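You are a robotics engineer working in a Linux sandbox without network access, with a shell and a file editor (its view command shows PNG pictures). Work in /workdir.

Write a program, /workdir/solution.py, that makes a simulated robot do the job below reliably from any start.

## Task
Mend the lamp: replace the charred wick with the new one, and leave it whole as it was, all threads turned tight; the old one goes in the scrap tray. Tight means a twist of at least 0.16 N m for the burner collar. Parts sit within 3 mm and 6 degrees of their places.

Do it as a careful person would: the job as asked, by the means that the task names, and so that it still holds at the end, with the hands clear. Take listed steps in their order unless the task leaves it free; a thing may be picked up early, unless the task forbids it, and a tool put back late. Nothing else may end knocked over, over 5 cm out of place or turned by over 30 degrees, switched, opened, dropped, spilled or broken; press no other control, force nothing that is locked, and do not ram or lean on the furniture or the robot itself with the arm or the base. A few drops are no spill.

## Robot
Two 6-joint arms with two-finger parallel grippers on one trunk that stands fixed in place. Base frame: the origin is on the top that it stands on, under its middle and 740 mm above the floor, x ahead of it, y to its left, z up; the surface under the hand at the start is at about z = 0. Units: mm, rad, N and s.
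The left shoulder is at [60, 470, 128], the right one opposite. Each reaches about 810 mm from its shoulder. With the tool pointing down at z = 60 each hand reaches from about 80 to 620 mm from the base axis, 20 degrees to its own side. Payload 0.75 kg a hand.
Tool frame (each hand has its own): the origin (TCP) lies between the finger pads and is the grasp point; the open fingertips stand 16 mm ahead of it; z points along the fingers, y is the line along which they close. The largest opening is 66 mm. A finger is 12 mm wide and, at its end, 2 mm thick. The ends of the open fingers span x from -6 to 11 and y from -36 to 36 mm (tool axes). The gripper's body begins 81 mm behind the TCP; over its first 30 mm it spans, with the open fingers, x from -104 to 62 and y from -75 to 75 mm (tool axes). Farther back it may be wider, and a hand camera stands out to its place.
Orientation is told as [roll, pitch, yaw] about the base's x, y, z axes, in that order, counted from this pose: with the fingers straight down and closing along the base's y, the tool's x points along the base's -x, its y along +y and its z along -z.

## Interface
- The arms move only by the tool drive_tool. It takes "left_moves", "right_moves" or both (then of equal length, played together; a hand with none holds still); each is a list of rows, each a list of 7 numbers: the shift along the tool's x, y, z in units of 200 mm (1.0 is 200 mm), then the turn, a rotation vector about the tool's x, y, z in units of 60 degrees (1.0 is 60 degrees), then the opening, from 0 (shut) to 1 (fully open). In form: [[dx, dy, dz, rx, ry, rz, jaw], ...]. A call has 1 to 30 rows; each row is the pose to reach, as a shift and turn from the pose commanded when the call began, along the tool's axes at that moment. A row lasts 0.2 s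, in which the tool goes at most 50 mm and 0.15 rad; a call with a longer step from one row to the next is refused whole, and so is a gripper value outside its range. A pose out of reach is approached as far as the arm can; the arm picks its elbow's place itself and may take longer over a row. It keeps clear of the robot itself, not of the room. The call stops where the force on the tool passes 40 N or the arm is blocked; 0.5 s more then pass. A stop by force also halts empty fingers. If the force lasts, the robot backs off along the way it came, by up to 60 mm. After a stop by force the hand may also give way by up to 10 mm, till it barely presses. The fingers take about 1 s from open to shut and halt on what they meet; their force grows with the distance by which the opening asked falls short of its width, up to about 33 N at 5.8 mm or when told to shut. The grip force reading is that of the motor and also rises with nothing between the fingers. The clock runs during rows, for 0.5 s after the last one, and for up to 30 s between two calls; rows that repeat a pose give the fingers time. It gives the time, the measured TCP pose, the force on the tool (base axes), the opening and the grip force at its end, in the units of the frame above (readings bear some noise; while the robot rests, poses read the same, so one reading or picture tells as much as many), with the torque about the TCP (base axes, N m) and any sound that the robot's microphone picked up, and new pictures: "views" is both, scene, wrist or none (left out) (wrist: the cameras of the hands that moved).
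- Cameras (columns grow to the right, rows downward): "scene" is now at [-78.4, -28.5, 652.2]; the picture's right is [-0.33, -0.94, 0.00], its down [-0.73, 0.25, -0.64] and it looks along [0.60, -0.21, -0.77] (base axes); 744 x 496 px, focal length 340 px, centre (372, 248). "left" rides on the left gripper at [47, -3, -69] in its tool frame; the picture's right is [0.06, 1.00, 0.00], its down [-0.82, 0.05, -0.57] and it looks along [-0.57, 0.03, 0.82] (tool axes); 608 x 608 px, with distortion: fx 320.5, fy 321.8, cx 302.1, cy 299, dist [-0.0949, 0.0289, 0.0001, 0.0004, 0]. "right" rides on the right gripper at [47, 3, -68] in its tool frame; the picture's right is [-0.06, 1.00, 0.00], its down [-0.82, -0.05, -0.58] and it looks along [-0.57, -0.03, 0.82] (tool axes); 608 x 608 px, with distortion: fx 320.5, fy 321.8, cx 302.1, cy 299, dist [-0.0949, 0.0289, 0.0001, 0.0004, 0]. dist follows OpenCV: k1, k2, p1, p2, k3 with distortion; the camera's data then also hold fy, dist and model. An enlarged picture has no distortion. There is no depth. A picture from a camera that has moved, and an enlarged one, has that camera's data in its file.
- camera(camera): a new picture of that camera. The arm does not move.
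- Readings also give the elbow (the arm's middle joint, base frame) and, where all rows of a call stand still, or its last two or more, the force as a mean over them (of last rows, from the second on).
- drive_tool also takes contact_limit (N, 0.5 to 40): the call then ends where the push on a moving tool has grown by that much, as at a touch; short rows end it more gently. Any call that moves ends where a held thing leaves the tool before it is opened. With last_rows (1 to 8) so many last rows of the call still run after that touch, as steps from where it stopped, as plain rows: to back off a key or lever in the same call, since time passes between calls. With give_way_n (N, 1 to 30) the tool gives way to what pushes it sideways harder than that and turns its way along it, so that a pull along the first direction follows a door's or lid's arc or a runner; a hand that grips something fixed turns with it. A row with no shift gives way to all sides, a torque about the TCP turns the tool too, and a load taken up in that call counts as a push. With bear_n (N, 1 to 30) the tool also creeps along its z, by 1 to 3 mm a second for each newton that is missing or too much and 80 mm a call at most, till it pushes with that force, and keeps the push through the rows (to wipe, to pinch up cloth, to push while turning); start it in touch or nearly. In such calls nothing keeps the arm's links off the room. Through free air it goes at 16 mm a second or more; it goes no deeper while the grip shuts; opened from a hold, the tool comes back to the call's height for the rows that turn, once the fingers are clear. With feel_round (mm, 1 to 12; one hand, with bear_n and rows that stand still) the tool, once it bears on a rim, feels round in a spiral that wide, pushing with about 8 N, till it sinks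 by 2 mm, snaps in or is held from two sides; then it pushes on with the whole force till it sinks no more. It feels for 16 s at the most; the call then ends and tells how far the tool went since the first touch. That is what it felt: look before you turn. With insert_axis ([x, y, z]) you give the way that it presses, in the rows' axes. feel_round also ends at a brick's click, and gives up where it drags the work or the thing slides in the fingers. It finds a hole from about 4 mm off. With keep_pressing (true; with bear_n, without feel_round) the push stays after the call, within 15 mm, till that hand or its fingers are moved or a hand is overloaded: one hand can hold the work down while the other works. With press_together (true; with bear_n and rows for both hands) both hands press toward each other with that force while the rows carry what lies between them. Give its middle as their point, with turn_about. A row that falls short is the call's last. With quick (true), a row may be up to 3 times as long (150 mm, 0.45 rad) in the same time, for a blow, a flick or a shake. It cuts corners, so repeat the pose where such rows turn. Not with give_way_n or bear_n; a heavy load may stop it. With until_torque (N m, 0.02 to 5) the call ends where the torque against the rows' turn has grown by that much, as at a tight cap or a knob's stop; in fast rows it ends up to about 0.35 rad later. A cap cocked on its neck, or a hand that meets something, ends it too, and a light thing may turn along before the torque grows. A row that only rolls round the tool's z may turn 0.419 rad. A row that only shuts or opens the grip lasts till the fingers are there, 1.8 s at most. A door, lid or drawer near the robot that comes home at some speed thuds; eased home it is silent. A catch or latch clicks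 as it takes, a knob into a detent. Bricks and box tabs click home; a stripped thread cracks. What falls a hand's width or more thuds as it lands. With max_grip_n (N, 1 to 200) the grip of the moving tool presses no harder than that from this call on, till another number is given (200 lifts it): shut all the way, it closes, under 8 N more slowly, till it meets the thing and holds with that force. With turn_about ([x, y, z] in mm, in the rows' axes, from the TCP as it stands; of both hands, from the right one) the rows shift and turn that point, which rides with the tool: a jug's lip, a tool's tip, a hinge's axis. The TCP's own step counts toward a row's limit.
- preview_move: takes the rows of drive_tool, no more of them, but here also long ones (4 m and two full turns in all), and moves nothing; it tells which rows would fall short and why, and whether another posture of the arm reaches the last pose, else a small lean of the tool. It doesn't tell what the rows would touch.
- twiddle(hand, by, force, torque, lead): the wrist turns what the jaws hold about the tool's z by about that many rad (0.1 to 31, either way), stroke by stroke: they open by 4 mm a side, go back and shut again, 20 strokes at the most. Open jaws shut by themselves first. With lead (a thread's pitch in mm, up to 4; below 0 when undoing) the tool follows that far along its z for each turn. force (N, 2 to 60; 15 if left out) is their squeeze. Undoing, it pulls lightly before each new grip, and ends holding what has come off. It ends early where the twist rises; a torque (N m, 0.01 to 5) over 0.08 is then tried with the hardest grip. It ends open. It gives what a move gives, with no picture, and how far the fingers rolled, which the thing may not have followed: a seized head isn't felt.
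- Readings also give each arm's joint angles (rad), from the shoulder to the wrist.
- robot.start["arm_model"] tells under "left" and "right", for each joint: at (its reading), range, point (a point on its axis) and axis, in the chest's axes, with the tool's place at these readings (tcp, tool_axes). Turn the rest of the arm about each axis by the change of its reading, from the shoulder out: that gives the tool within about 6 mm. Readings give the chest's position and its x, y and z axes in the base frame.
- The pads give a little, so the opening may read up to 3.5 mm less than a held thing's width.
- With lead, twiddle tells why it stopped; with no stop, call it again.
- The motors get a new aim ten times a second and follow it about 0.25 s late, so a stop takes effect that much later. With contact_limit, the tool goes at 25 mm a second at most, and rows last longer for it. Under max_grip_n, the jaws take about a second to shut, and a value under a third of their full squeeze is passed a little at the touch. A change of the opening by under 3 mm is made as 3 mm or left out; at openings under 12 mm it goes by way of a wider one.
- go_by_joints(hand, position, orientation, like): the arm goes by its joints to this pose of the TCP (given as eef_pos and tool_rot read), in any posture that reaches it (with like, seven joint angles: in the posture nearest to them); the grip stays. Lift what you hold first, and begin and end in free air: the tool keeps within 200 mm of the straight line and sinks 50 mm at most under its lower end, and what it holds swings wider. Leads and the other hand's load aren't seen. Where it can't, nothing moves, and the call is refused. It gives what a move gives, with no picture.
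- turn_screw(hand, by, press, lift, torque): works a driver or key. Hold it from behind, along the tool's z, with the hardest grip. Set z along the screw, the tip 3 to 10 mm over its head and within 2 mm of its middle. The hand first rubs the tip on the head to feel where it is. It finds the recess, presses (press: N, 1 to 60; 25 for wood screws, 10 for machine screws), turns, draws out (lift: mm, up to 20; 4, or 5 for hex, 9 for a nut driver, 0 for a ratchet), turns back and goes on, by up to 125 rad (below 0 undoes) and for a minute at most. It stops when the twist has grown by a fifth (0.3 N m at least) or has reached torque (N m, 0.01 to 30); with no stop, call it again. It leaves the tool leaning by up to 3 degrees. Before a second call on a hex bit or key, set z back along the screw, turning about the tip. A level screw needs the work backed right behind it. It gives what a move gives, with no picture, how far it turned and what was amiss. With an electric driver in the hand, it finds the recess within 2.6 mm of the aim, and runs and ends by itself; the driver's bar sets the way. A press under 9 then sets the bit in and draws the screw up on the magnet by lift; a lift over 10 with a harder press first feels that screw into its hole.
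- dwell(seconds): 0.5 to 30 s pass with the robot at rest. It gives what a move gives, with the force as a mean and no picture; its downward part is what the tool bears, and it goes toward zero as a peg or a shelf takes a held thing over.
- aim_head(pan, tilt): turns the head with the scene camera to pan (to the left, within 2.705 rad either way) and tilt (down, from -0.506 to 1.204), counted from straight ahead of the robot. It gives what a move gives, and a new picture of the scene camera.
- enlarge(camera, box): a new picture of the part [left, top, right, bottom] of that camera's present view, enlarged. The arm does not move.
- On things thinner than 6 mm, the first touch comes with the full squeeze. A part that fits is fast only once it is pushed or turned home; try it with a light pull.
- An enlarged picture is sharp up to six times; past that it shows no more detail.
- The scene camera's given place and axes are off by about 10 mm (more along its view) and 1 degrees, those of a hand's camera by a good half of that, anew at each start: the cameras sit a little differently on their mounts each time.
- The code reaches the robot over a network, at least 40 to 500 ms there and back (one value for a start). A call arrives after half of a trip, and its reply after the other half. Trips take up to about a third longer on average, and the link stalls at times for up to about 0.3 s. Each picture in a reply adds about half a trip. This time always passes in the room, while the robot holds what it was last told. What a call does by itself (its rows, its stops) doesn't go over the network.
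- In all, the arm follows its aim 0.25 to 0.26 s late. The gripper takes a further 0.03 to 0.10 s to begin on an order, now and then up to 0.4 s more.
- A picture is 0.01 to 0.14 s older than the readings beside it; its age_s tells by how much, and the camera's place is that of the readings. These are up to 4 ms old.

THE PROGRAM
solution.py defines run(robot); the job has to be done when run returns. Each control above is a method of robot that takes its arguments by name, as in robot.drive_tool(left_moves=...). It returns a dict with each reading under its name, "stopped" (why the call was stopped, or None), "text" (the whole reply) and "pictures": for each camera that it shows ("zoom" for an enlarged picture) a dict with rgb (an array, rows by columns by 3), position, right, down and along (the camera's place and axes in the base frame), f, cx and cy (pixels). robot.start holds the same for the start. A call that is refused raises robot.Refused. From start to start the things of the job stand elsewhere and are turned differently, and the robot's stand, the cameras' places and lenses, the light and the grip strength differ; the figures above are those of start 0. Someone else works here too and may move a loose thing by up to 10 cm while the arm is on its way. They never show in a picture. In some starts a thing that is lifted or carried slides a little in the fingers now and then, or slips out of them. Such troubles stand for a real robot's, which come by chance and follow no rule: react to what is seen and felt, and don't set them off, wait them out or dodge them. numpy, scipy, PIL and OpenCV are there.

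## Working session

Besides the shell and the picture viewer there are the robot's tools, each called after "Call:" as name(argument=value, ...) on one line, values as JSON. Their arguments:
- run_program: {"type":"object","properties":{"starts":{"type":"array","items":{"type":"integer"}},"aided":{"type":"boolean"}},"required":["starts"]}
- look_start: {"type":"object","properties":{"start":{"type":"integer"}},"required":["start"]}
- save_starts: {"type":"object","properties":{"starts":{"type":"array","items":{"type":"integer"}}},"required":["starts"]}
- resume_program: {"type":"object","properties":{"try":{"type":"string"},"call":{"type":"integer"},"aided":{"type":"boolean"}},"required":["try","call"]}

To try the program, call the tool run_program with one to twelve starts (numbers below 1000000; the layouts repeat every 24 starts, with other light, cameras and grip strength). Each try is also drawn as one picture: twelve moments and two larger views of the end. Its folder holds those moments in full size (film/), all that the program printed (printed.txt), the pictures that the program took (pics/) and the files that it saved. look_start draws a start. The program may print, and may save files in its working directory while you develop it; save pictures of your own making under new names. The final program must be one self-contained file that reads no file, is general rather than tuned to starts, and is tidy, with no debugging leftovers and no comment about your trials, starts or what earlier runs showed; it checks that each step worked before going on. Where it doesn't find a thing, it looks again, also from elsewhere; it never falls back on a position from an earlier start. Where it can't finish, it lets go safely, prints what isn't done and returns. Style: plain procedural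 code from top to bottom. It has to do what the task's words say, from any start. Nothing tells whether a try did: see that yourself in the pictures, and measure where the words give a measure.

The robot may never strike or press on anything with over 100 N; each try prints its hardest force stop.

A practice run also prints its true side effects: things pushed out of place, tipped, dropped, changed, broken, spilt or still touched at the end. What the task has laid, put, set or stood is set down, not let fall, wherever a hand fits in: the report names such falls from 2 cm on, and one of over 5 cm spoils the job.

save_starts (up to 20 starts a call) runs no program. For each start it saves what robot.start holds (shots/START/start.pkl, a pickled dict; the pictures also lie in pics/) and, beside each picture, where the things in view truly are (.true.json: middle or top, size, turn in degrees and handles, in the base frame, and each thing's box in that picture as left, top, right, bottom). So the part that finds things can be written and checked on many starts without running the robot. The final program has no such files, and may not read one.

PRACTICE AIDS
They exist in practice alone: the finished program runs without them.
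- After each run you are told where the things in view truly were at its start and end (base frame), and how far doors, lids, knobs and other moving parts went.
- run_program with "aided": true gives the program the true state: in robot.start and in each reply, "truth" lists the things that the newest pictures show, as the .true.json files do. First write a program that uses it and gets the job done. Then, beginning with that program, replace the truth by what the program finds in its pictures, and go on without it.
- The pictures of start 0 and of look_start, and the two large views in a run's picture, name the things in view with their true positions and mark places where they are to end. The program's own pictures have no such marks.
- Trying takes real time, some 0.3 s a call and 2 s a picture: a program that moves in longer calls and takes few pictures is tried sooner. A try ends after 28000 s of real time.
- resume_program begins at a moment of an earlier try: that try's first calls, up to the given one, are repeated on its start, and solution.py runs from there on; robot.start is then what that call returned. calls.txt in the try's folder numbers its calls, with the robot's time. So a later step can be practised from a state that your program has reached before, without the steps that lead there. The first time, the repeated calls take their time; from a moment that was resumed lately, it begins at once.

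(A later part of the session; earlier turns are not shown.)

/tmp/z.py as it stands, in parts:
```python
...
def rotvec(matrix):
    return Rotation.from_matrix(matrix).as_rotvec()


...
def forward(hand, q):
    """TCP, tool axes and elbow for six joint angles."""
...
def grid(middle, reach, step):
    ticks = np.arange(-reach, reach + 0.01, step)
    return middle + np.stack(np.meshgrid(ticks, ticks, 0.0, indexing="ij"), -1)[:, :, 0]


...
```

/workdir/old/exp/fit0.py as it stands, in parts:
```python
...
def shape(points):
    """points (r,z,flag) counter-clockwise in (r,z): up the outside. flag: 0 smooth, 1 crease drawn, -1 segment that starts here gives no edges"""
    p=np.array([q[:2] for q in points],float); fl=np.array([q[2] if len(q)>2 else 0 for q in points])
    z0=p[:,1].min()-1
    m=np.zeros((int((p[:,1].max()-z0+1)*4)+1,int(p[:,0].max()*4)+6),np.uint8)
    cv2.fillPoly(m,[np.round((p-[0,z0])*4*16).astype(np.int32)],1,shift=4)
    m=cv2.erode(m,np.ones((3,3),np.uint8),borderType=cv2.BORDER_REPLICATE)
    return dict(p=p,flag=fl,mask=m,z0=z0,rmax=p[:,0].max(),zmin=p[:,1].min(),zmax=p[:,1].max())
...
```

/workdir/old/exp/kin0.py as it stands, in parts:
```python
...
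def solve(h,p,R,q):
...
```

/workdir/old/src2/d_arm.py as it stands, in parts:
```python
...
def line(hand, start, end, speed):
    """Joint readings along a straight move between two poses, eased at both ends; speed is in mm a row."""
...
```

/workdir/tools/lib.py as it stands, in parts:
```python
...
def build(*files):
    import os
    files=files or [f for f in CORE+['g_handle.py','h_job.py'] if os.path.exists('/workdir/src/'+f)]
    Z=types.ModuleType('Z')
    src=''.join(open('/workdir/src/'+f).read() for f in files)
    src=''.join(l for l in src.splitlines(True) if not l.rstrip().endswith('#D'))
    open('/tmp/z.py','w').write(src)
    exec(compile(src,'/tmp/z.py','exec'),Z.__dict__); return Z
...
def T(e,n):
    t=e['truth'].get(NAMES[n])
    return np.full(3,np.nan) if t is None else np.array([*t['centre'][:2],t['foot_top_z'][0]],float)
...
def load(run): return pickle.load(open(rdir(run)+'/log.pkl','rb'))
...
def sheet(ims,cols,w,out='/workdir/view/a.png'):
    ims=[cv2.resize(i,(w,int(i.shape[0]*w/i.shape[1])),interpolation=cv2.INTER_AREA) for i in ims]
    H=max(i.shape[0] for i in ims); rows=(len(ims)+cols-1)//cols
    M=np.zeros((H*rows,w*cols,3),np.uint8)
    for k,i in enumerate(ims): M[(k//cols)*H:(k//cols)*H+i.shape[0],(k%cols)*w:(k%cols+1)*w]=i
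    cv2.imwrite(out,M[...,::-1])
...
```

```bash
cd /workdir; for s in 24 25; do grep -v "view\|survey\|find\|miss\|^  \|host" runs/016_start$s/say.txt | cut -c1-150 | tail -n 42; echo; done
```

```text
[39 63s] load chimney q 0.44/0.49 [ 0.9 -0.3 -0.3] 0.2 w 41.30 [344.2 38.5 177.2] true [339  32 177] y-83 t0
[41 68s] load chimney q 0.40/0.49 [ 0.3 -0.1 -0.2] 0.0 w 41.30 [161.8 119.7 53.6] true [157 115  51] y-101 t1
[44 73s] set down chimney -2.50 1.81 [-0.6 -0.3 4.3] [158.3 121.9 117.3] F [-0.7 -2.3 2.5] Tz -0.04 spin -0.9 lag 11 w 41.30 15.20
[46 75s] set down chimney 0 2.51 [ 0.4 -2.9 2.5] [159. 120.4 115.5] F [-0.1 -1.4 9.1] Tz -0.08 spin -0.8 lag 10 w 41.30 15.20
[50 81s] PUT chimney None 2.56 true [157 114   0] y-101 t0 true [338  31   0] y-83 t0
[50 81s] PLAN gallery None left 0 None [280. 280.  0.]
[71 115s] took gallery w 57.10 [ 1. -0.1 19. ] tight [0.2 0. 0.2] 0.2 q 0.63 loose [0.2 0.1 0.4] 0.7 true [338  32  99] y-84 t0
[73 120s] load gallery q 0.67/0.64 [-0. -0. -0.6] 0.6 w 57.10 [343.1 38.2 179.6] true [338  32 180] y-84 t0
[75 125s] load gallery q 0.72/0.64 [-0.2 -0. -0.4] 0.9 w 57.10 [280.9 279.7 53.4] true [278 274  53] y-67 t1
[78 131s] set down gallery -2.50 0.45 [-0.3 -2.1 2.9] [280.5 277.3 22.1] F [-0.8 0.4 3. ] Tz -0.05 spin -1.2 lag -8 w 57.10 15.20
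[80 133s] set down gallery 0 0.70 [-0.6 -1.4 0.7] [280.2 278.  19.9] F [ 1.2 -0.5 4.4] Tz 0.01 spin -1.1 lag -6 w 57.10 15.00
[82 135s] set down gallery 2 2.13 [-1. -1.3 0.1] [279.8 278.1 19.3] F [-1.6 1.2 7.2] Tz 0.00 spin -1.1 lag -9 w 57.10 14.70
[86 139s] PUT gallery None -0.13 true [276 274   0] y-67 t0 true [338  31   0] y-83 t0
[86 139s] PLAN spreader block left 0 block [399.9 226.8  6. ]
[101 158s] took spreader w 26.90 [ 0.7 -0.3 45.1] tight [0.3 0.2 0. ] 0.1 q 0.74 loose [ 0.4 0.2 -0. ] 0.3 true [338  31 123] y-84 t0
[103 161s] load spreader q 0.69/0.74 [-0.3 -0.  0. ] 0.4 w 26.90 [342.6 37.4 161.9] true [338  32 161] y-83 t0
[106 166s] load spreader q 0.71/0.74 [0.8 0. 1. ] 3.7 w 26.90 [399.3 228.2 44.9] true [396 222  45] y-62 t1
[106 166s] align spreader 28.00 [-3.3 1.5 16.8]
[108 168s] load spreader q 0.69/0.74 [0.5 0. 1.1] 3.1 w 26.90 [401.2 227.3 26.1] true [398 221  27] y-62 t0
[108 168s] align spreader 28.00 [-1.4 0.6 -2. ]
[110 170s] load spreader q 0.70/0.74 [0.9 0. 1. ] 3.8 w 26.90 [402.3 226.5 26.9] true [399 220  28] y-62 t0
[110 170s] align spreader 28.00 [-0.3 -0.1 -1.2]
[112 173s] entry spreader 24.00 0 short -0.73 true [399 220  19] y-62 t0 [402.2 225.9 63.5] F [1. 0.1 1.9] Tz -0.02 spin -1.0 lag -7 w 26.90 13.80
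[115 176s] set down spreader -2.50 1.65 [-0. -1.3 4.2] [403.3 224.9 55.4] F [-6.9 3.7 0. ] Tz -0.06 spin -1.1 lag -5 w 26.90 14.60
[117 178s] set down spreader 0 -0.18 [-0.4 -0.2 -0.2] [402.9 225.9 51.1] F [ 0.1 -0.6 2.8] Tz 0.05 spin -1.4 lag 4 w 26.90 14.60
[119 180s] set down spreader 2 1.32 [-0.1 -0.4 -0.7] [403.1 225.7 50.6] F [-1.6 1.1 6.2] Tz -0.04 spin -1.5 lag 6 w 26.90 15.00
[121 182s] set down spreader 4 2.66 [-0.1 -0.8 -1.3] [403.1 225.6 49.9] F [-1.7 1.5 8.7] Tz -0.01 spin -1.1 lag -1 w 26.90 14.40
[125 188s] PUT spreader block -1.06 true [399 220   6] y-62 t0 true [338  31   0] y-83 t0
[125 188s] PLAN collar None left 0 None [380. 360.  0.]
[146 214s] undo 0 0.20 true [338  31  85] y-73 t0 true [338  31   0] y-83 t0 [343.3 37.7 105.3] F [-0.6 2.6 1.1] Tz -0.29 spin 91.2 lag -29 w 51.80 29
[157 231s] undo 1 0.02 true [338  32  86] y146 t0 true [338  31   0] y-84 t0 [340.  36.5 104.3] F [-0.7 0.7 -4.8] Tz -0.02 spin 89.6 lag -7 w 53.30 15
[164 243s] undo 2 -0.00 true [338  32  87] y0 t0 true [338  32   0] y-83 t0 [341.9 37.3 106.2] F [-6.9 10.7 0.4] Tz -0.03 spin 89.9 lag -4 w 53.50 16.
[175 260s] undo 3 0.02 true [338  32  88] y-141 t0 true [338  32   0] y-83 t0 [340.8 37.1 107.4] F [ 3. -2.7 6. ] Tz -0.08 spin 89.7 lag -7 w 53.30 15
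[184 275s] undo 4 0.03 true [338  32  89] y78 t0 true [338  32   0] y-83 t0 [342.  37.7 108.7] F [ 2.5 -4.2 0.1] Tz -0.06 spin 90.0 lag -7 w 51.80 16.
[191 288s] undo 5 0.01 true [338  32  90] y-63 t0 true [338  32   0] y-83 t0 [341.6 37.3 107.7] F [ 2.2 -1.9 4.5] Tz -0.05 spin 90.0 lag -5 w 53.30 15
[202 304s] undo 6 -0.01 true [338  32  90] y157 t0 true [338  32   0] y-83 t0 [341.7 37.2 110.4] F [ 3.4 -5.2 0.3] Tz 0.01 spin 89.3 lag -2 w 53.50 16
[205 306s] took collar w 53.50 [ 0.2 0.2 20. ] tight [-0.3 -0.1 0.4] 0.8 q 0.75 loose [-0.3 -0.1 0.4] 0.8 true [338  32  90] y-113 t1
[207 311s] load collar q 0.69/0.75 [-0.  0. -0.1] 0.1 w 53.50 [343.5 37.8 159.8] true [338  32 159] y-112 t1
[208 313s] STOPPED drive_tool stopped in row 4 (left hand): the held thing left the tool; the commanded pose is now the measured one
[208 313s] Traceback (most recent call last):
<run_path>.Trouble: the left arm was stopped: stopped in row 4 (left hand): the held thing left the tool; the commanded pose is now the measured one


[254 385s] align new wick 145 [-0.5 0.3 -2.2]
[256 387s] load new wick q 0.70/0.65 [ 0.3 -0. -0.2] 0.1 w 24.40 [231.6 120.8 146.9] true [238  98 146] y-14 t1
[256 387s] align new wick 145 [-1.  0.8 1.9]
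[258 389s] load new wick q 0.70/0.65 [ 0.3 -0. -0.2] 0.1 w 24.40 [231.5 120. 146. ] true [238  98 146] y-14 t0
[260 391s] entry new wick 141 0 short 0.15 true [239  97 136] y-14 t0 [233.7 117.6 189. ] F [ 0.4 -0.2 4.1] Tz -0.03 spin 0.7 lag 1 w 24.40 9.80
[263 396s] set down new wick -2.50 -0.29 [ 0.4 -0.1 2.2] [232.8 118.6 140.1] F [-0.1 -1.1 3.4] Tz -0.01 spin 0.7 lag 4 w 24.40 9.60
[265 398s] set down new wick 0 0.35 [ 0.5 -0.4 0.3] [232.7 118.3 138.2] F [ 1. -3.  8.6] Tz -0.01 spin 0.5 lag 1 w 24.40 9.70
[267 400s] set down new wick 2 2.28 [ 0.6 -0.5 0.3] [232.8 118.2 138.1] F [ 1.7 -3.1 13.6] Tz -0.03 spin 0.5 lag 2 w 24.40 9.50
[271 404s] PUT new wick lamp 0.10 true [238  98  85] y-14 t0 true [238  98   0] y-91 t0
[271 404s] PLAN collar lamp left 0 lamp [231.6 120.6 90.9]
[284 419s] TROUBLE the fingers didn't get round the collar
[286 425s] true [385  57   0] y-99 t0
[286 425s] PLAN collar lamp left 0 lamp [231.6 120.6 90.9]
[295 435s] took collar w 52.40 [ 0.1 -0.2 18.7] tight [0.3 0.3 0. ] 0.1 q 0.67 loose [0.3 0.3 0. ] 0.1 true [385  57   0] y-99 t0
[297 439s] load collar q 0.69/0.67 [-0.2 -0.  0. ] 0.3 w 52.40 [380.1 80.9 48.7] true [386  58  47] y-99 t0
[300 443s] load collar q 0.62/0.67 [-0. -0. -0.1] 0.2 w 52.40 [229.8 120.8 160.7] true [236  99 159] y-112 t0
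[300 443s] align collar 145 [-2.4 0.2 15.5]
[302 445s] load collar q 0.61/0.67 [ 0.1 0.1 -0.1] 0.2 w 52.40 [232.5 121.1 144.6] true [238  99 143] y-112 t0
[302 445s] align collar 145 [ 0.4 1.3 -1.2]
[304 447s] load collar q 0.61/0.67 [ 0.  0. -0.1] 0.2 w 52.40 [232.8 120.5 145.6] true [239  98 144] y-112 t0
[304 447s] align collar 145 [ 1. -0. 0.]
[306 449s] load collar q 0.61/0.67 [ 0.  0. -0.1] 0.2 w 52.40 [232.4 121.1 147.7] true [238  99 146] y-112 t1
[306 449s] align collar 145 [0.7 0.8 2.2]
[308 451s] load collar q 0.62/0.67 [ 0.  0. -0.1] 0.2 w 52.40 [232.4 120.2 146.5] true [238  98 145] y-112 t0
[310 453s] entry collar 141 0 short -0.83 true [238  99 134] y-112 t1 [232.2 120.9 154.3] F [ 0.3 -1.4 2.8] Tz 0.00 spin 0.8 lag 5 w 52.40 15.60
[310 453s] align collar 136 [ 0.2 0.5 -0.8]
[312 455s] load collar q 0.61/0.67 [ 0.1 0.1 -0.1] 0.1 w 52.40 [232.3 121.2 136.9] true [238  99 135] y-112 t0
[312 455s] align collar 136 [ 0.2 1.4 -0.1]
[314 457s] load collar q 0.62/0.67 [ 0.1 0.1 -0.1] 0.1 w 52.40 [233.7 119.7 137.1] true [240  97 136] y-112 t0
[314 457s] align collar 136 [ 1.4 -0.4 0.4]
[316 458s] load collar q 0.61/0.67 [ 0.1 0.1 -0.1] 0.1 w 52.40 [232.5 119.8 137.1] true [239  97 136] y-112 t0
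[316 458s] align collar 136 [ 0.3 -0.5 0.3]
[318 460s] load collar q 0.61/0.67 [ 0.1 0.1 -0.1] 0.1 w 52.40 [232.2 120.2 137. ] true [238  98 136] y-112 t0
[320 463s] entry collar 132 0 short -0.13 true [239  98 126] y-112 t0 [232.9 120.5 146.4] F [1.1 1. 1.8] Tz 0.01 spin 0.8 lag 4 w 52.40 16.00
[323 467s] set down collar -2.50 1.01 [ 0.2 -1.7 3.5] [232. 118.6 113.3] F [-0.4 -2.9 4.5] Tz 0.07 spin 0.9 lag 5 w 51.80 16.50
[325 469s] set down collar 0 0.50 [-0.2 -1.5 0.5] [231.5 118.9 110.3] F [ 0.7 -4.4 5. ] Tz -0.01 spin 0.9 lag 0 w 51.80 16.70
[327 471s] set down collar 2 0.54 [-0.7 -0.4 -1.5] [231.2 119.8 108.3] F [-0.3 -0.2 3. ] Tz -0.01 spin 0.7 lag 3 w 51.80 16.50
[329 473s] set down collar 4 0.11 [-0. -0.7 -3.9] [231.8 119.6 105.9] F [-0.7 -1.3 3. ] Tz 0.06 spin 0.7 lag 8 w 51.80 16.20
[331 475s] set down collar 6 0.18 [ 0.1 -1. -5.8] [232. 119.3 104. ] F [ 1.7 -2.1 3.8] Tz -0.04 spin 1.0 lag 3 w 51.80 16.50
[333 477s] set down collar 8 1.63 [ 0.3 -1.2 -6.4] [232.1 119.1 103.4] F [ 1.4 -2.7 7.5] Tz -0.02 spin 0.9 lag -0 w 51.80 16.70
[335 478s] set down collar 10 3.52 [ 0.4 -1.2 -6.5] [232.1 119.1 103.3] F [ 1.4 -3. 13. ] Tz -0.08 spin 1.0 lag -1 w 51.80 16.80
[339 484s] PUT collar lamp -6.52 true [238  98  90] y-109 t0 true [238  98   0] y-91 t0
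```

```bash
cd /workdir; grep -n "" runs/016_start25/say.txt | sed -n '/PLAN old wick/,/PLAN new wick/p' | cut -d: -f2- | cut -c1-160; grep -B8 "TROUBLE" runs/016_start25/say.txt | cut -c1-150; cd tools; python3 - <<'E'
from lib import *
L=load('016_start25')
for k in range(320,339):
    if L[k]['name']=='camera': print(k+1,T(L[k],'collar'),end=' ')
E
```

```text
[187 284s] PLAN old wick tray right 30 tray [ 355. -210.  4.]
[190 293s] view right (180, 290, 5, 0) 0.72 [ 8.3 -33.1 -7.5] 1.53
[192 296s] view right (280, 290, 15, 0) 0.71 [-0.8 1.6 -0.6] 0.61
[194 300s] view right (180, 280, 10, 45) 0.72 [-0.9 -0.3 0.5] 0.10
[196 304s] view right (200, 150, 10, 0) 0.72 [ 0.9 -0.2 -0.1] 0.36
[198 306s] view right (120, 200, 25, 0) 0.73 [ 0.4 -1. -1.1] 0.20
[201 310s] find right lamp 0.74 [-0.6 -1.8 -0.7] 0.23 [231.3 118.  0.6] true [238  98   0] y-91 t0
[203 312s] find right lamp 0.74 [ 0.4 0.1 -0.2] 0.21 [231.7 118.1  0.5] true [238  98   0] y-91 t0
[203 312s]   miss [ -1.  -0.4 -21.4]
[205 314s] find right lamp 0.72 [0.1 0.2 0.3] 0.14 [231.8 118.3  0.8] true [238  98   0] y-91 t0
[205 314s]   miss [-0.6 1.2 0.8]
[207 316s] find right lamp 0.73 [-0.2 -0.2 -0.2] 0.18 [231.6 118.1  0.6] true [238  98   0] y-91 t0
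[207 316s]   miss [-1.1 -1.3 -2.4]
[209 318s] find right lamp 0.72 [0. 0.1 0.1] 0.15 [231.6 118.2  0.7] true [238  98   0] y-91 t0
[209 318s]   miss [-1.1 0.9 2.5]
[211 320s] find right lamp 0.73 [-0.1 -0.1 -0.1] 0.15 [231.5 118.2  0.6] true [238  98   0] y-91 t0
[211 320s]   miss [-0.9 0.2 -1.2]
[213 324s] took old wick w 24.40 [25.  0.6 46.6] tight [-0.2 -0.2 0.1] 0.4 q 0.77 loose [-0.2 -0.2 0.2] 0.5 true [239  98  85] y-91 t0
[215 328s] load old wick q 0.76/0.77 [ 0. -0.1 -0.1] 0.1 w 24.40 [231.1 119.6 155.3] true [238  99 155] y-91 t1
[217 333s] find right tray 1.09 [ 2. 44. 0.] 0.00 [ 357. -166.  0.] true [ 349 -234    0] y-94 t0
[219 336s] find right tray 0.98 [ 2. 20. 0.] 0.00 [ 359. -146.  0.] true [ 349 -234    0] y-94 t0
[221 337s] find right tray 0.81 [-4. 2. 0.] 0.00 [ 355. -144.  0.] true [ 349 -234    0] y-94 t0
[222 337s] load old wick q 0.78/0.77 [ 0.1 -0.1 0.2] 0.2 w 24.20 [ 358.6 -145.6  49.4] true [ 359 -169   47] y-93 t0
[225 344s] set down old wick -2.50 15.87 [ 4.9 10. 18.5] [ 357.6 -138.2  75.2] F [ 1.9 4.5 18.2] Tz 0.18 spin -69.1 lag 5 w 23.80 9.60
[229 348s] find right old wick None None None None true [ 358 -132   -8] y165 t94
[229 348s] PUT old wick tray 17.85 true [ 358 -132   -8] y165 t94 true [238  98   0] y-91 t0
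[229 348s] PLAN new wick lamp left 0 lamp [231.5 118.2 85.6]
[278 414s] find left collar 0.66 [-0.2 0.1 0.4] 0.33 [379.4 80.  1.2] true [385  57   0] y-99 t0
[278 414s]   miss [0.8 0.8 1.5]
[280 416s] find left collar 0.65 [ 0.1 -0.2 -0. ] 0.35 [379.6 79.8  1.2] true [385  57   0] y-99 t0
[280 416s]   miss [0.7 0.2 2.9]
[282 418s] find left collar 0.66 [-0.  0.2 0. ] 0.34 [379.6 80.  1.2] true [385  57   0] y-99 t0
[282 418s]   miss [ 0.9 -0.1 1.9]
[284 419s] find left collar 0.64 [0.2 0.1 0.2] 0.28 [379.7 80.1  1.4] true [385  57   0] y-99 t0
[284 419s]   miss [-1.6 2.5 -3.8]
[284 419s] TROUBLE the fingers didn't get round the collar
323 [238.  99.  98.] 325 [238.  99.  95.] 327 [237.  99.  94.] 329 [238.  99.  92.] 331 [238.  99.  90.] 333 [238.  98.  90.] 335 [238.  98.  90.] 339 [238.  98.  90.] 
```

```bash
cd /workdir/tools; cat > fr.py <<'E'
from lib import *
import matplotlib; matplotlib.use('Agg'); import matplotlib.pyplot as plt
Z=build(); runs=sys.argv[1:]
fig,ax=plt.subplots(len(runs),4,figsize=(16,3.6*len(runs)),squeeze=False)
for i,run in enumerate(runs):
    L=load(run); D=[]
    for k,e in enumerate(L[:-1]):
        a=L[k+1]['S']['arm'].get('left')
        if e['name']=='camera' and e['kw']['camera']=='left' and a.lesson is not None and not any(x in e['chain'] for x in('unscrew','thread')):
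            D.append([*a.q,*(a.aim-a.q),*a.lesson[1],*(a.q-a.lesson[0])])
    D=np.array(D); q=D[:,:6]; fore=np.sin(q[:,1]+q[:,2]); 
    X={0:q[:,0],1:np.sin(q[:,1]+.197)+.6*fore,2:q[:,1]+q[:,2],4:q[:,4]}
    for c,j in enumerate((0,1,2,4)):
        w=D[:,12+j]; mv=np.abs(D[:,18+j])
        for sg,col in ((1,'r'),(-1,'b')):
            for m,mk in ((mv>.05,'o'),((mv<=.05)&(mv>.002),'+'),(mv<=.002,'x')):
                s=(w==sg)&m; ax[i,c].plot(X[j][s],D[s,6+j]*1000,col+mk)
        ax[i,c].set_title(f'{run} j{j+1}'); ax[i,c].grid()
plt.tight_layout(); plt.savefig('../view/a.png',dpi=90)
E
python3 fr.py 016_start24 016_start25
```

```text
Traceback (most recent call last):
  File "/workdir/tools/fr.py", line 2, in <module>
    import matplotlib; matplotlib.use('Agg'); import matplotlib.pyplot as plt
    ^^^^^^^^^^^^^^^^^
ModuleNotFoundError: No module named 'matplotlib'
```

View /workdir/view/a.png

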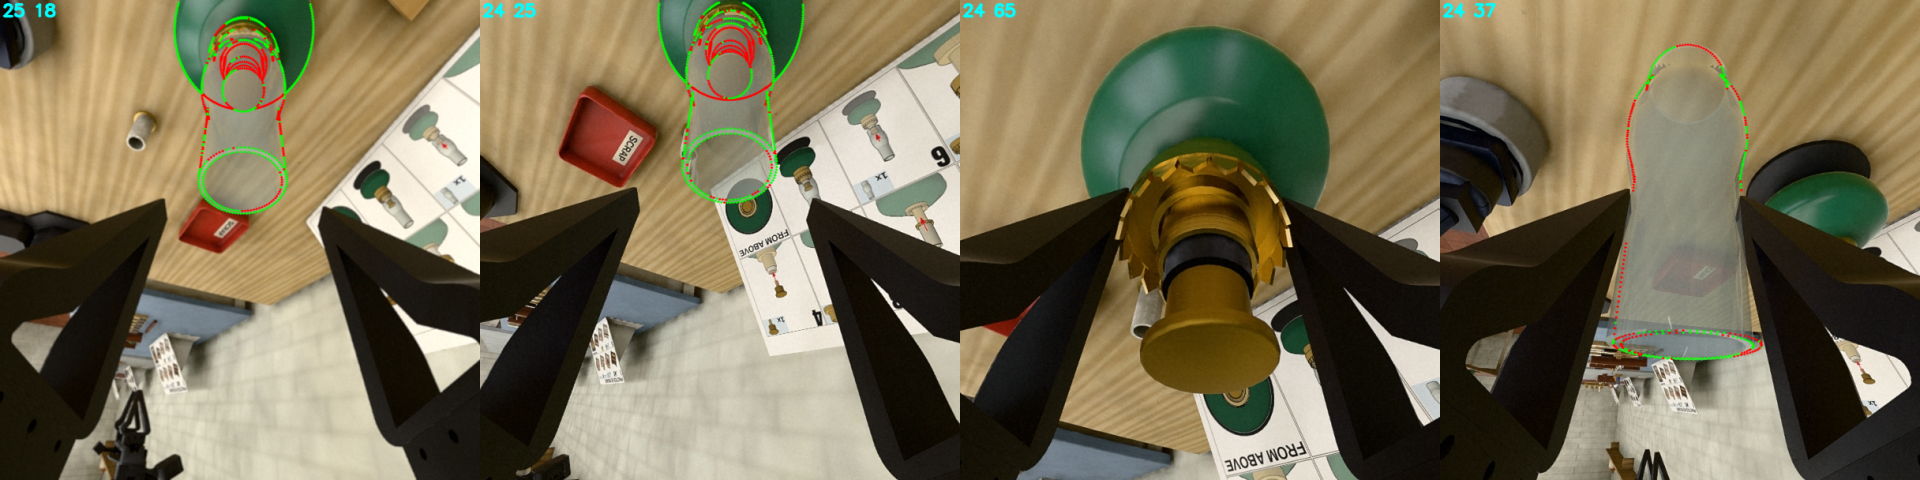

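```bash
cd /workdir/tools; cat > fr.py <<'E'
from lib import *
Z=build(); runs=sys.argv[1:]; ims=[]
for i,run in enumerate(runs):
    L=load(run); D=[]
    for k,e in enumerate(L[:-1]):
        a=L[k+1]['S']['arm'].get('left')
        if e['name']=='camera' and e['kw']['camera']=='left' and a.lesson is not None and not any(x in e['chain'] for x in('unscrew',)):
            D.append([*a.q,*(a.aim-a.q),*a.lesson[1],*(a.q-a.lesson[0])])
    D=np.array(D); q=D[:,:6]; fore=np.sin(q[:,1]+q[:,2]); 
    X={0:q[:,0],1:np.sin(q[:,1]+.197)+.6*fore,2:q[:,1]+q[:,2],4:q[:,4]}
    for c,j in enumerate((0,1,2,4)):
        im=np.full((330,380,3),255,np.uint8); x=X[j]; lo,hi=x.min(),x.max()
        for y in range(-30,31,10): cv2.line(im,(0,165-5*y),(380,165-5*y),(200,)*3 if y else (0,0,0))
        for xx,y,w,mv in zip(x,D[:,6+j]*1000,D[:,12+j],np.abs(D[:,18+j])):
            if w: cv2.drawMarker(im,(int(10+360*(xx-lo)/(hi-lo)),int(165-5*y)),(255,0,0) if w>0 else (0,0,255),cv2.MARKER_SQUARE if mv>.05 else cv2.MARKER_CROSS if mv>.002 else cv2.MARKER_TILTED_CROSS,7)
        cv2.putText(im,'%s j%d %.2f..%.2f'%(run[-2:],j+1,lo,hi),(4,14),0,.5,(0,0,0)); ims.append(im)
sheet(ims,4,380)
E
python3 fr.py 016_start24 016_start25
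```

```text
/workdir/tools/fr.py:15: RuntimeWarning: invalid value encountered in scalar divide
  if w: cv2.drawMarker(im,(int(10+360*(xx-lo)/(hi-lo)),int(165-5*y)),(255,0,0) if w>0 else (0,0,255),cv2.MARKER_SQUARE if mv>.05 else cv2.MARKER_CROSS if mv>.002 else cv2.MARKER_TILTED_CROSS,7)
Traceback (most recent call last):
  File "/workdir/tools/fr.py", line 15, in <module>
    if w: cv2.drawMarker(im,(int(10+360*(xx-lo)/(hi-lo)),int(165-5*y)),(255,0,0) if w>0 else (0,0,255),cv2.MARKER_SQUARE if mv>.05 else cv2.MARKER_CROSS if mv>.002 else cv2.MARKER_TILTED_CROSS,7)
                             ~~~^^^^^^^^^^^^^^^^^^^^^^^^
ValueError: cannot convert float NaN to integer
```

View /workdir/view/a.png

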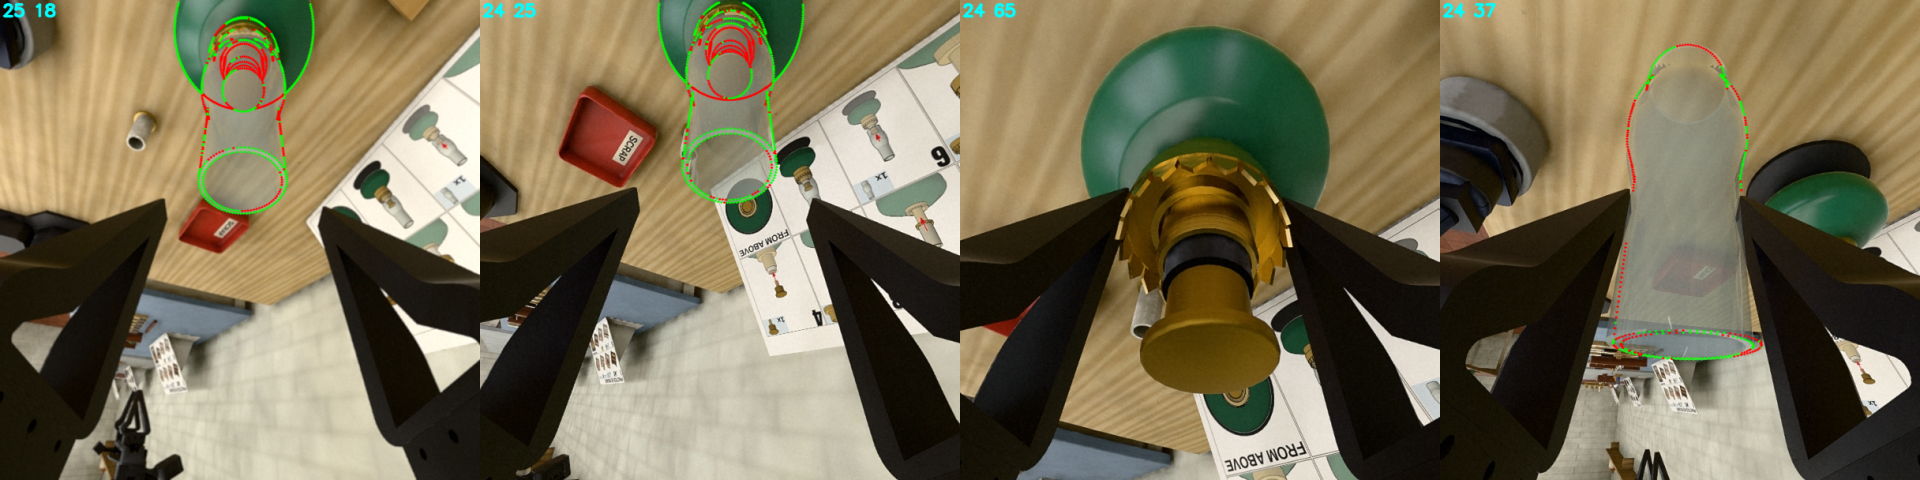

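```bash
cd /workdir/tools; python3 - <<'E'
s=open('fr.py').read()
s=s.replace("a=L[k+1]['S']['arm'].get('left')","a=e['S']['arm'].get('left'); b=L[k+1]['S']['arm'].get('left')")
s=s.replace("D.append([*a.q,*(a.aim-a.q),*a.lesson[1],*(a.q-a.lesson[0])])","D.append([*b.q,*(a.aim-b.q),*a.lesson[1],*(b.q-a.lesson[0])])")
open('fr.py','w').write(s)
E
python3 fr.py 016_start24 016_start25 && echo ok
```

```text
ok
```

View /workdir/view/a.png

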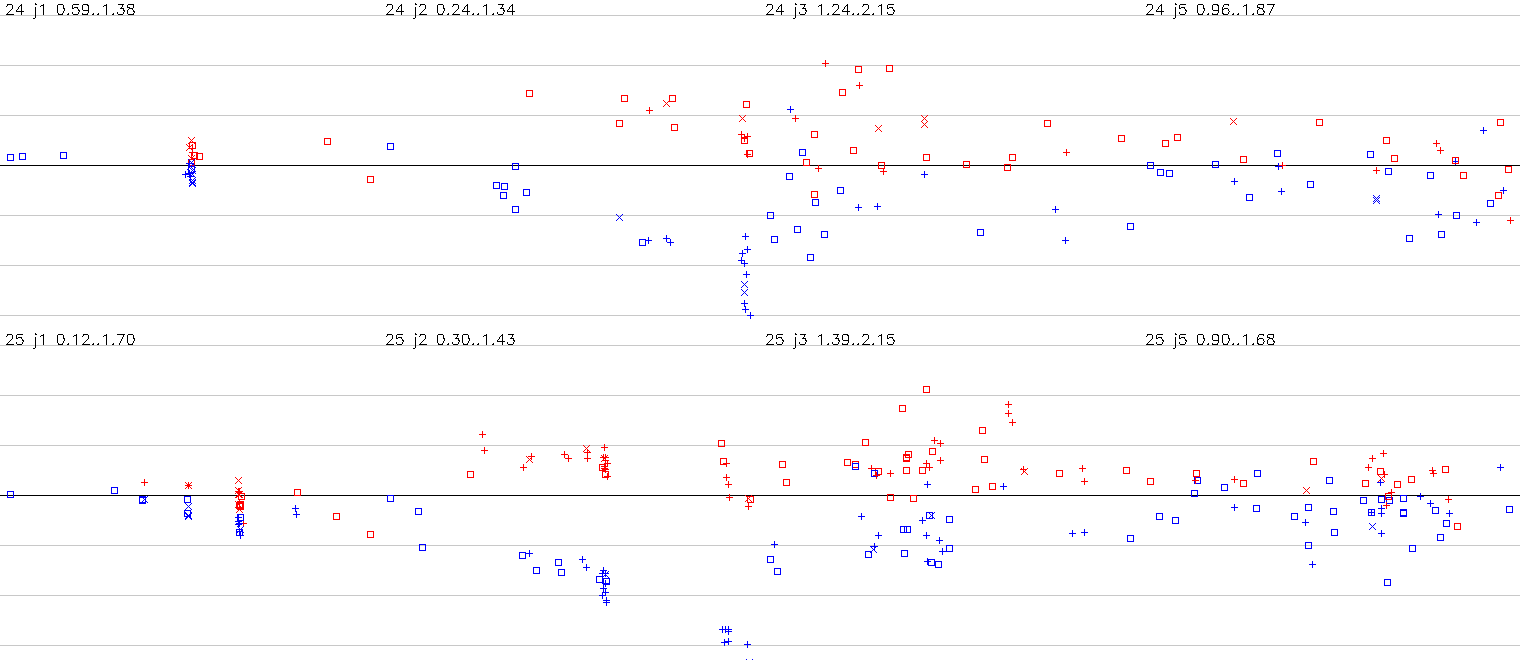

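```bash
cd /workdir/tools; cat > fr2.py <<'E'
from lib import *
Z=build()
def jac(h,q):
    p,R,_=Z.forward(h,q); J=[]
    for d in np.eye(6)*1e-5:
        p1,R1,_=Z.forward(h,q+d); w=Z.rotvec(R1@R.T); J.append(np.r_[p1-p-np.cross(w,p-[280,100,300]),w*1000]/1e-5/1000)
    return np.array(J).T
for run in sys.argv[1:]:
    L=load(run); D=[]
    for k,e in enumerate(L[:-1]):
        if e['text'] and 'stopped' in e['text'][-300:]: break
        a=e['S']['arm'].get('left'); b=L[k+1]['S']['arm'].get('left')
        if e['name']=='camera' and e['kw']['camera']=='left' and a.lesson is not None and 'unscrew' not in e['chain']:
            D.append((b.q,a.aim-b.q,a.lesson[1],b.q-a.lesson[0]))
    for model in ('const','load','load+twist'):
        A=[];y=[];J=[];K=[]
        for k,(q,z,w,mv) in enumerate(D):
            Ji=np.linalg.inv(jac('left',q)); fore=np.sin(q[1]+q[2]); l2=np.sin(q[1]+.197)+.6*fore-1; l5=np.sin(q[1]+q[2]+q[4])
            for j in range(6):
                if w[j]==0 or mv[j]*w[j]<.002: continue
                e=np.eye(6)[j]; r=[*e,*(e*w[j])]
                if model!='const': r+=[e[1]*l2,e[1]*l2*w[1],e[2]*(fore-1),e[4]*l5,e[4]*abs(l5)*w[4]]
                if 'twist' in model: r+=list(Ji[j])
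                A.append(r); y.append(z[j]*1000); J.append(j)
        A=np.array(A);y=np.array(y);J=np.array(J)
        x=np.linalg.solve(A.T@A+np.eye(A.shape[1])*.04,A.T@y); r=y-A@x
        print(run,model,'rms',np.array([r[J==j].std() for j in range(6)]).round(1),'x',x.round(1))
E
python3 fr2.py 016_start24 016_start25
```

```text
016_start24 const rms [1.9 7.5 7.4 3.5 5.2 3. ] x [ 1.  -2.9 -1.3  0.1 -1.2 -1.4  1.  11.1  6.9  0.4  2.3  2.1]
016_start24 load rms [1.9 3.4 7.4 3.5 4.8 3. ] x [  1.   -2.   -0.7   0.1  -2.6  -1.4   1.   12.4   6.8   0.4   2.3   2.1 -18.8   5.1  16.   12.3   1. ]
016_start24 load+twist rms [1.6 3.4 5.8 1.8 4.7 2.9] x [  1.4  -8.1  -6.7  -0.9  -3.6  -0.1   1.4  11.7   7.2   1.1   2.8   1.9 -14.4   7.6   0.9   3.    0.8   0.3  -0.4  -4.   10.8   8.1  -1.4]
016_start25 const rms [2.7 6.2 5.3 6.3 4.3 4. ] x [-2.7 -6.3 -0.2  5.9 -0.2 -4.1  1.1 12.2  7.3  2.1  3.1  1.4]
016_start25 load rms [2.7 2.6 5.3 6.3 3.9 4. ] x [ -2.7  -6.4  -0.    5.9  -1.1  -4.1   1.1  12.4   7.3   2.1   3.6   1.4 -16.4   8.9   4.5  10.6  -4.1]
016_start25 load+twist rms [1.6 2.1 3.  2.4 3.1 3. ] x [  0.2 -13.4  -6.5   3.8  -1.3  -0.7   1.9  12.3   7.5   2.1   3.1   1.6 -13.3   9.7  -2.6  -1.7  -2.    1.1  -0.1  -5.   12.2   8.6  -0.5]
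```

```bash
cd /workdir; ls; wc -l src/*.py tools/*
```

```text
__pycache__
old
pics
runs
shots
solution.py
src
start0
tools
view
    54 src/a2_shapes.py
    40 src/a_const.py
   130 src/b_geom.py
   222 src/c_see.py
   183 src/d_arm.py
    37 src/dev.py
   145 src/e_world.py
     7 src/ex.py
   210 src/f_find.py
   314 src/g_handle.py
     5 src/resume.py
    10 src/x1.py
    15 src/x2.py
    34 tools/b1.py
     5 tools/b2.py
    33 tools/ba.py
    39 tools/ba2.py
    17 tools/fr.py
    27 tools/fr2.py
     9 tools/lay.py
    48 tools/lib.py
     2 tools/mk.sh
    15 tools/mont.py
    16 tools/rect.py
    22 tools/s1.py
     7 tools/servo.py
    16 tools/state.py
    15 tools/t1.py
    19 tools/t10.py
    25 tools/t11.py
    16 tools/t12.py
    16 tools/t2.py
    19 tools/t3.py
    34 tools/t4.py
    27 tools/t5.py
    52 tools/t6.py
    16 tools/t7.py
    17 tools/t8.py
    18 tools/t9.py
    16 tools/v.py
  1952 total
```

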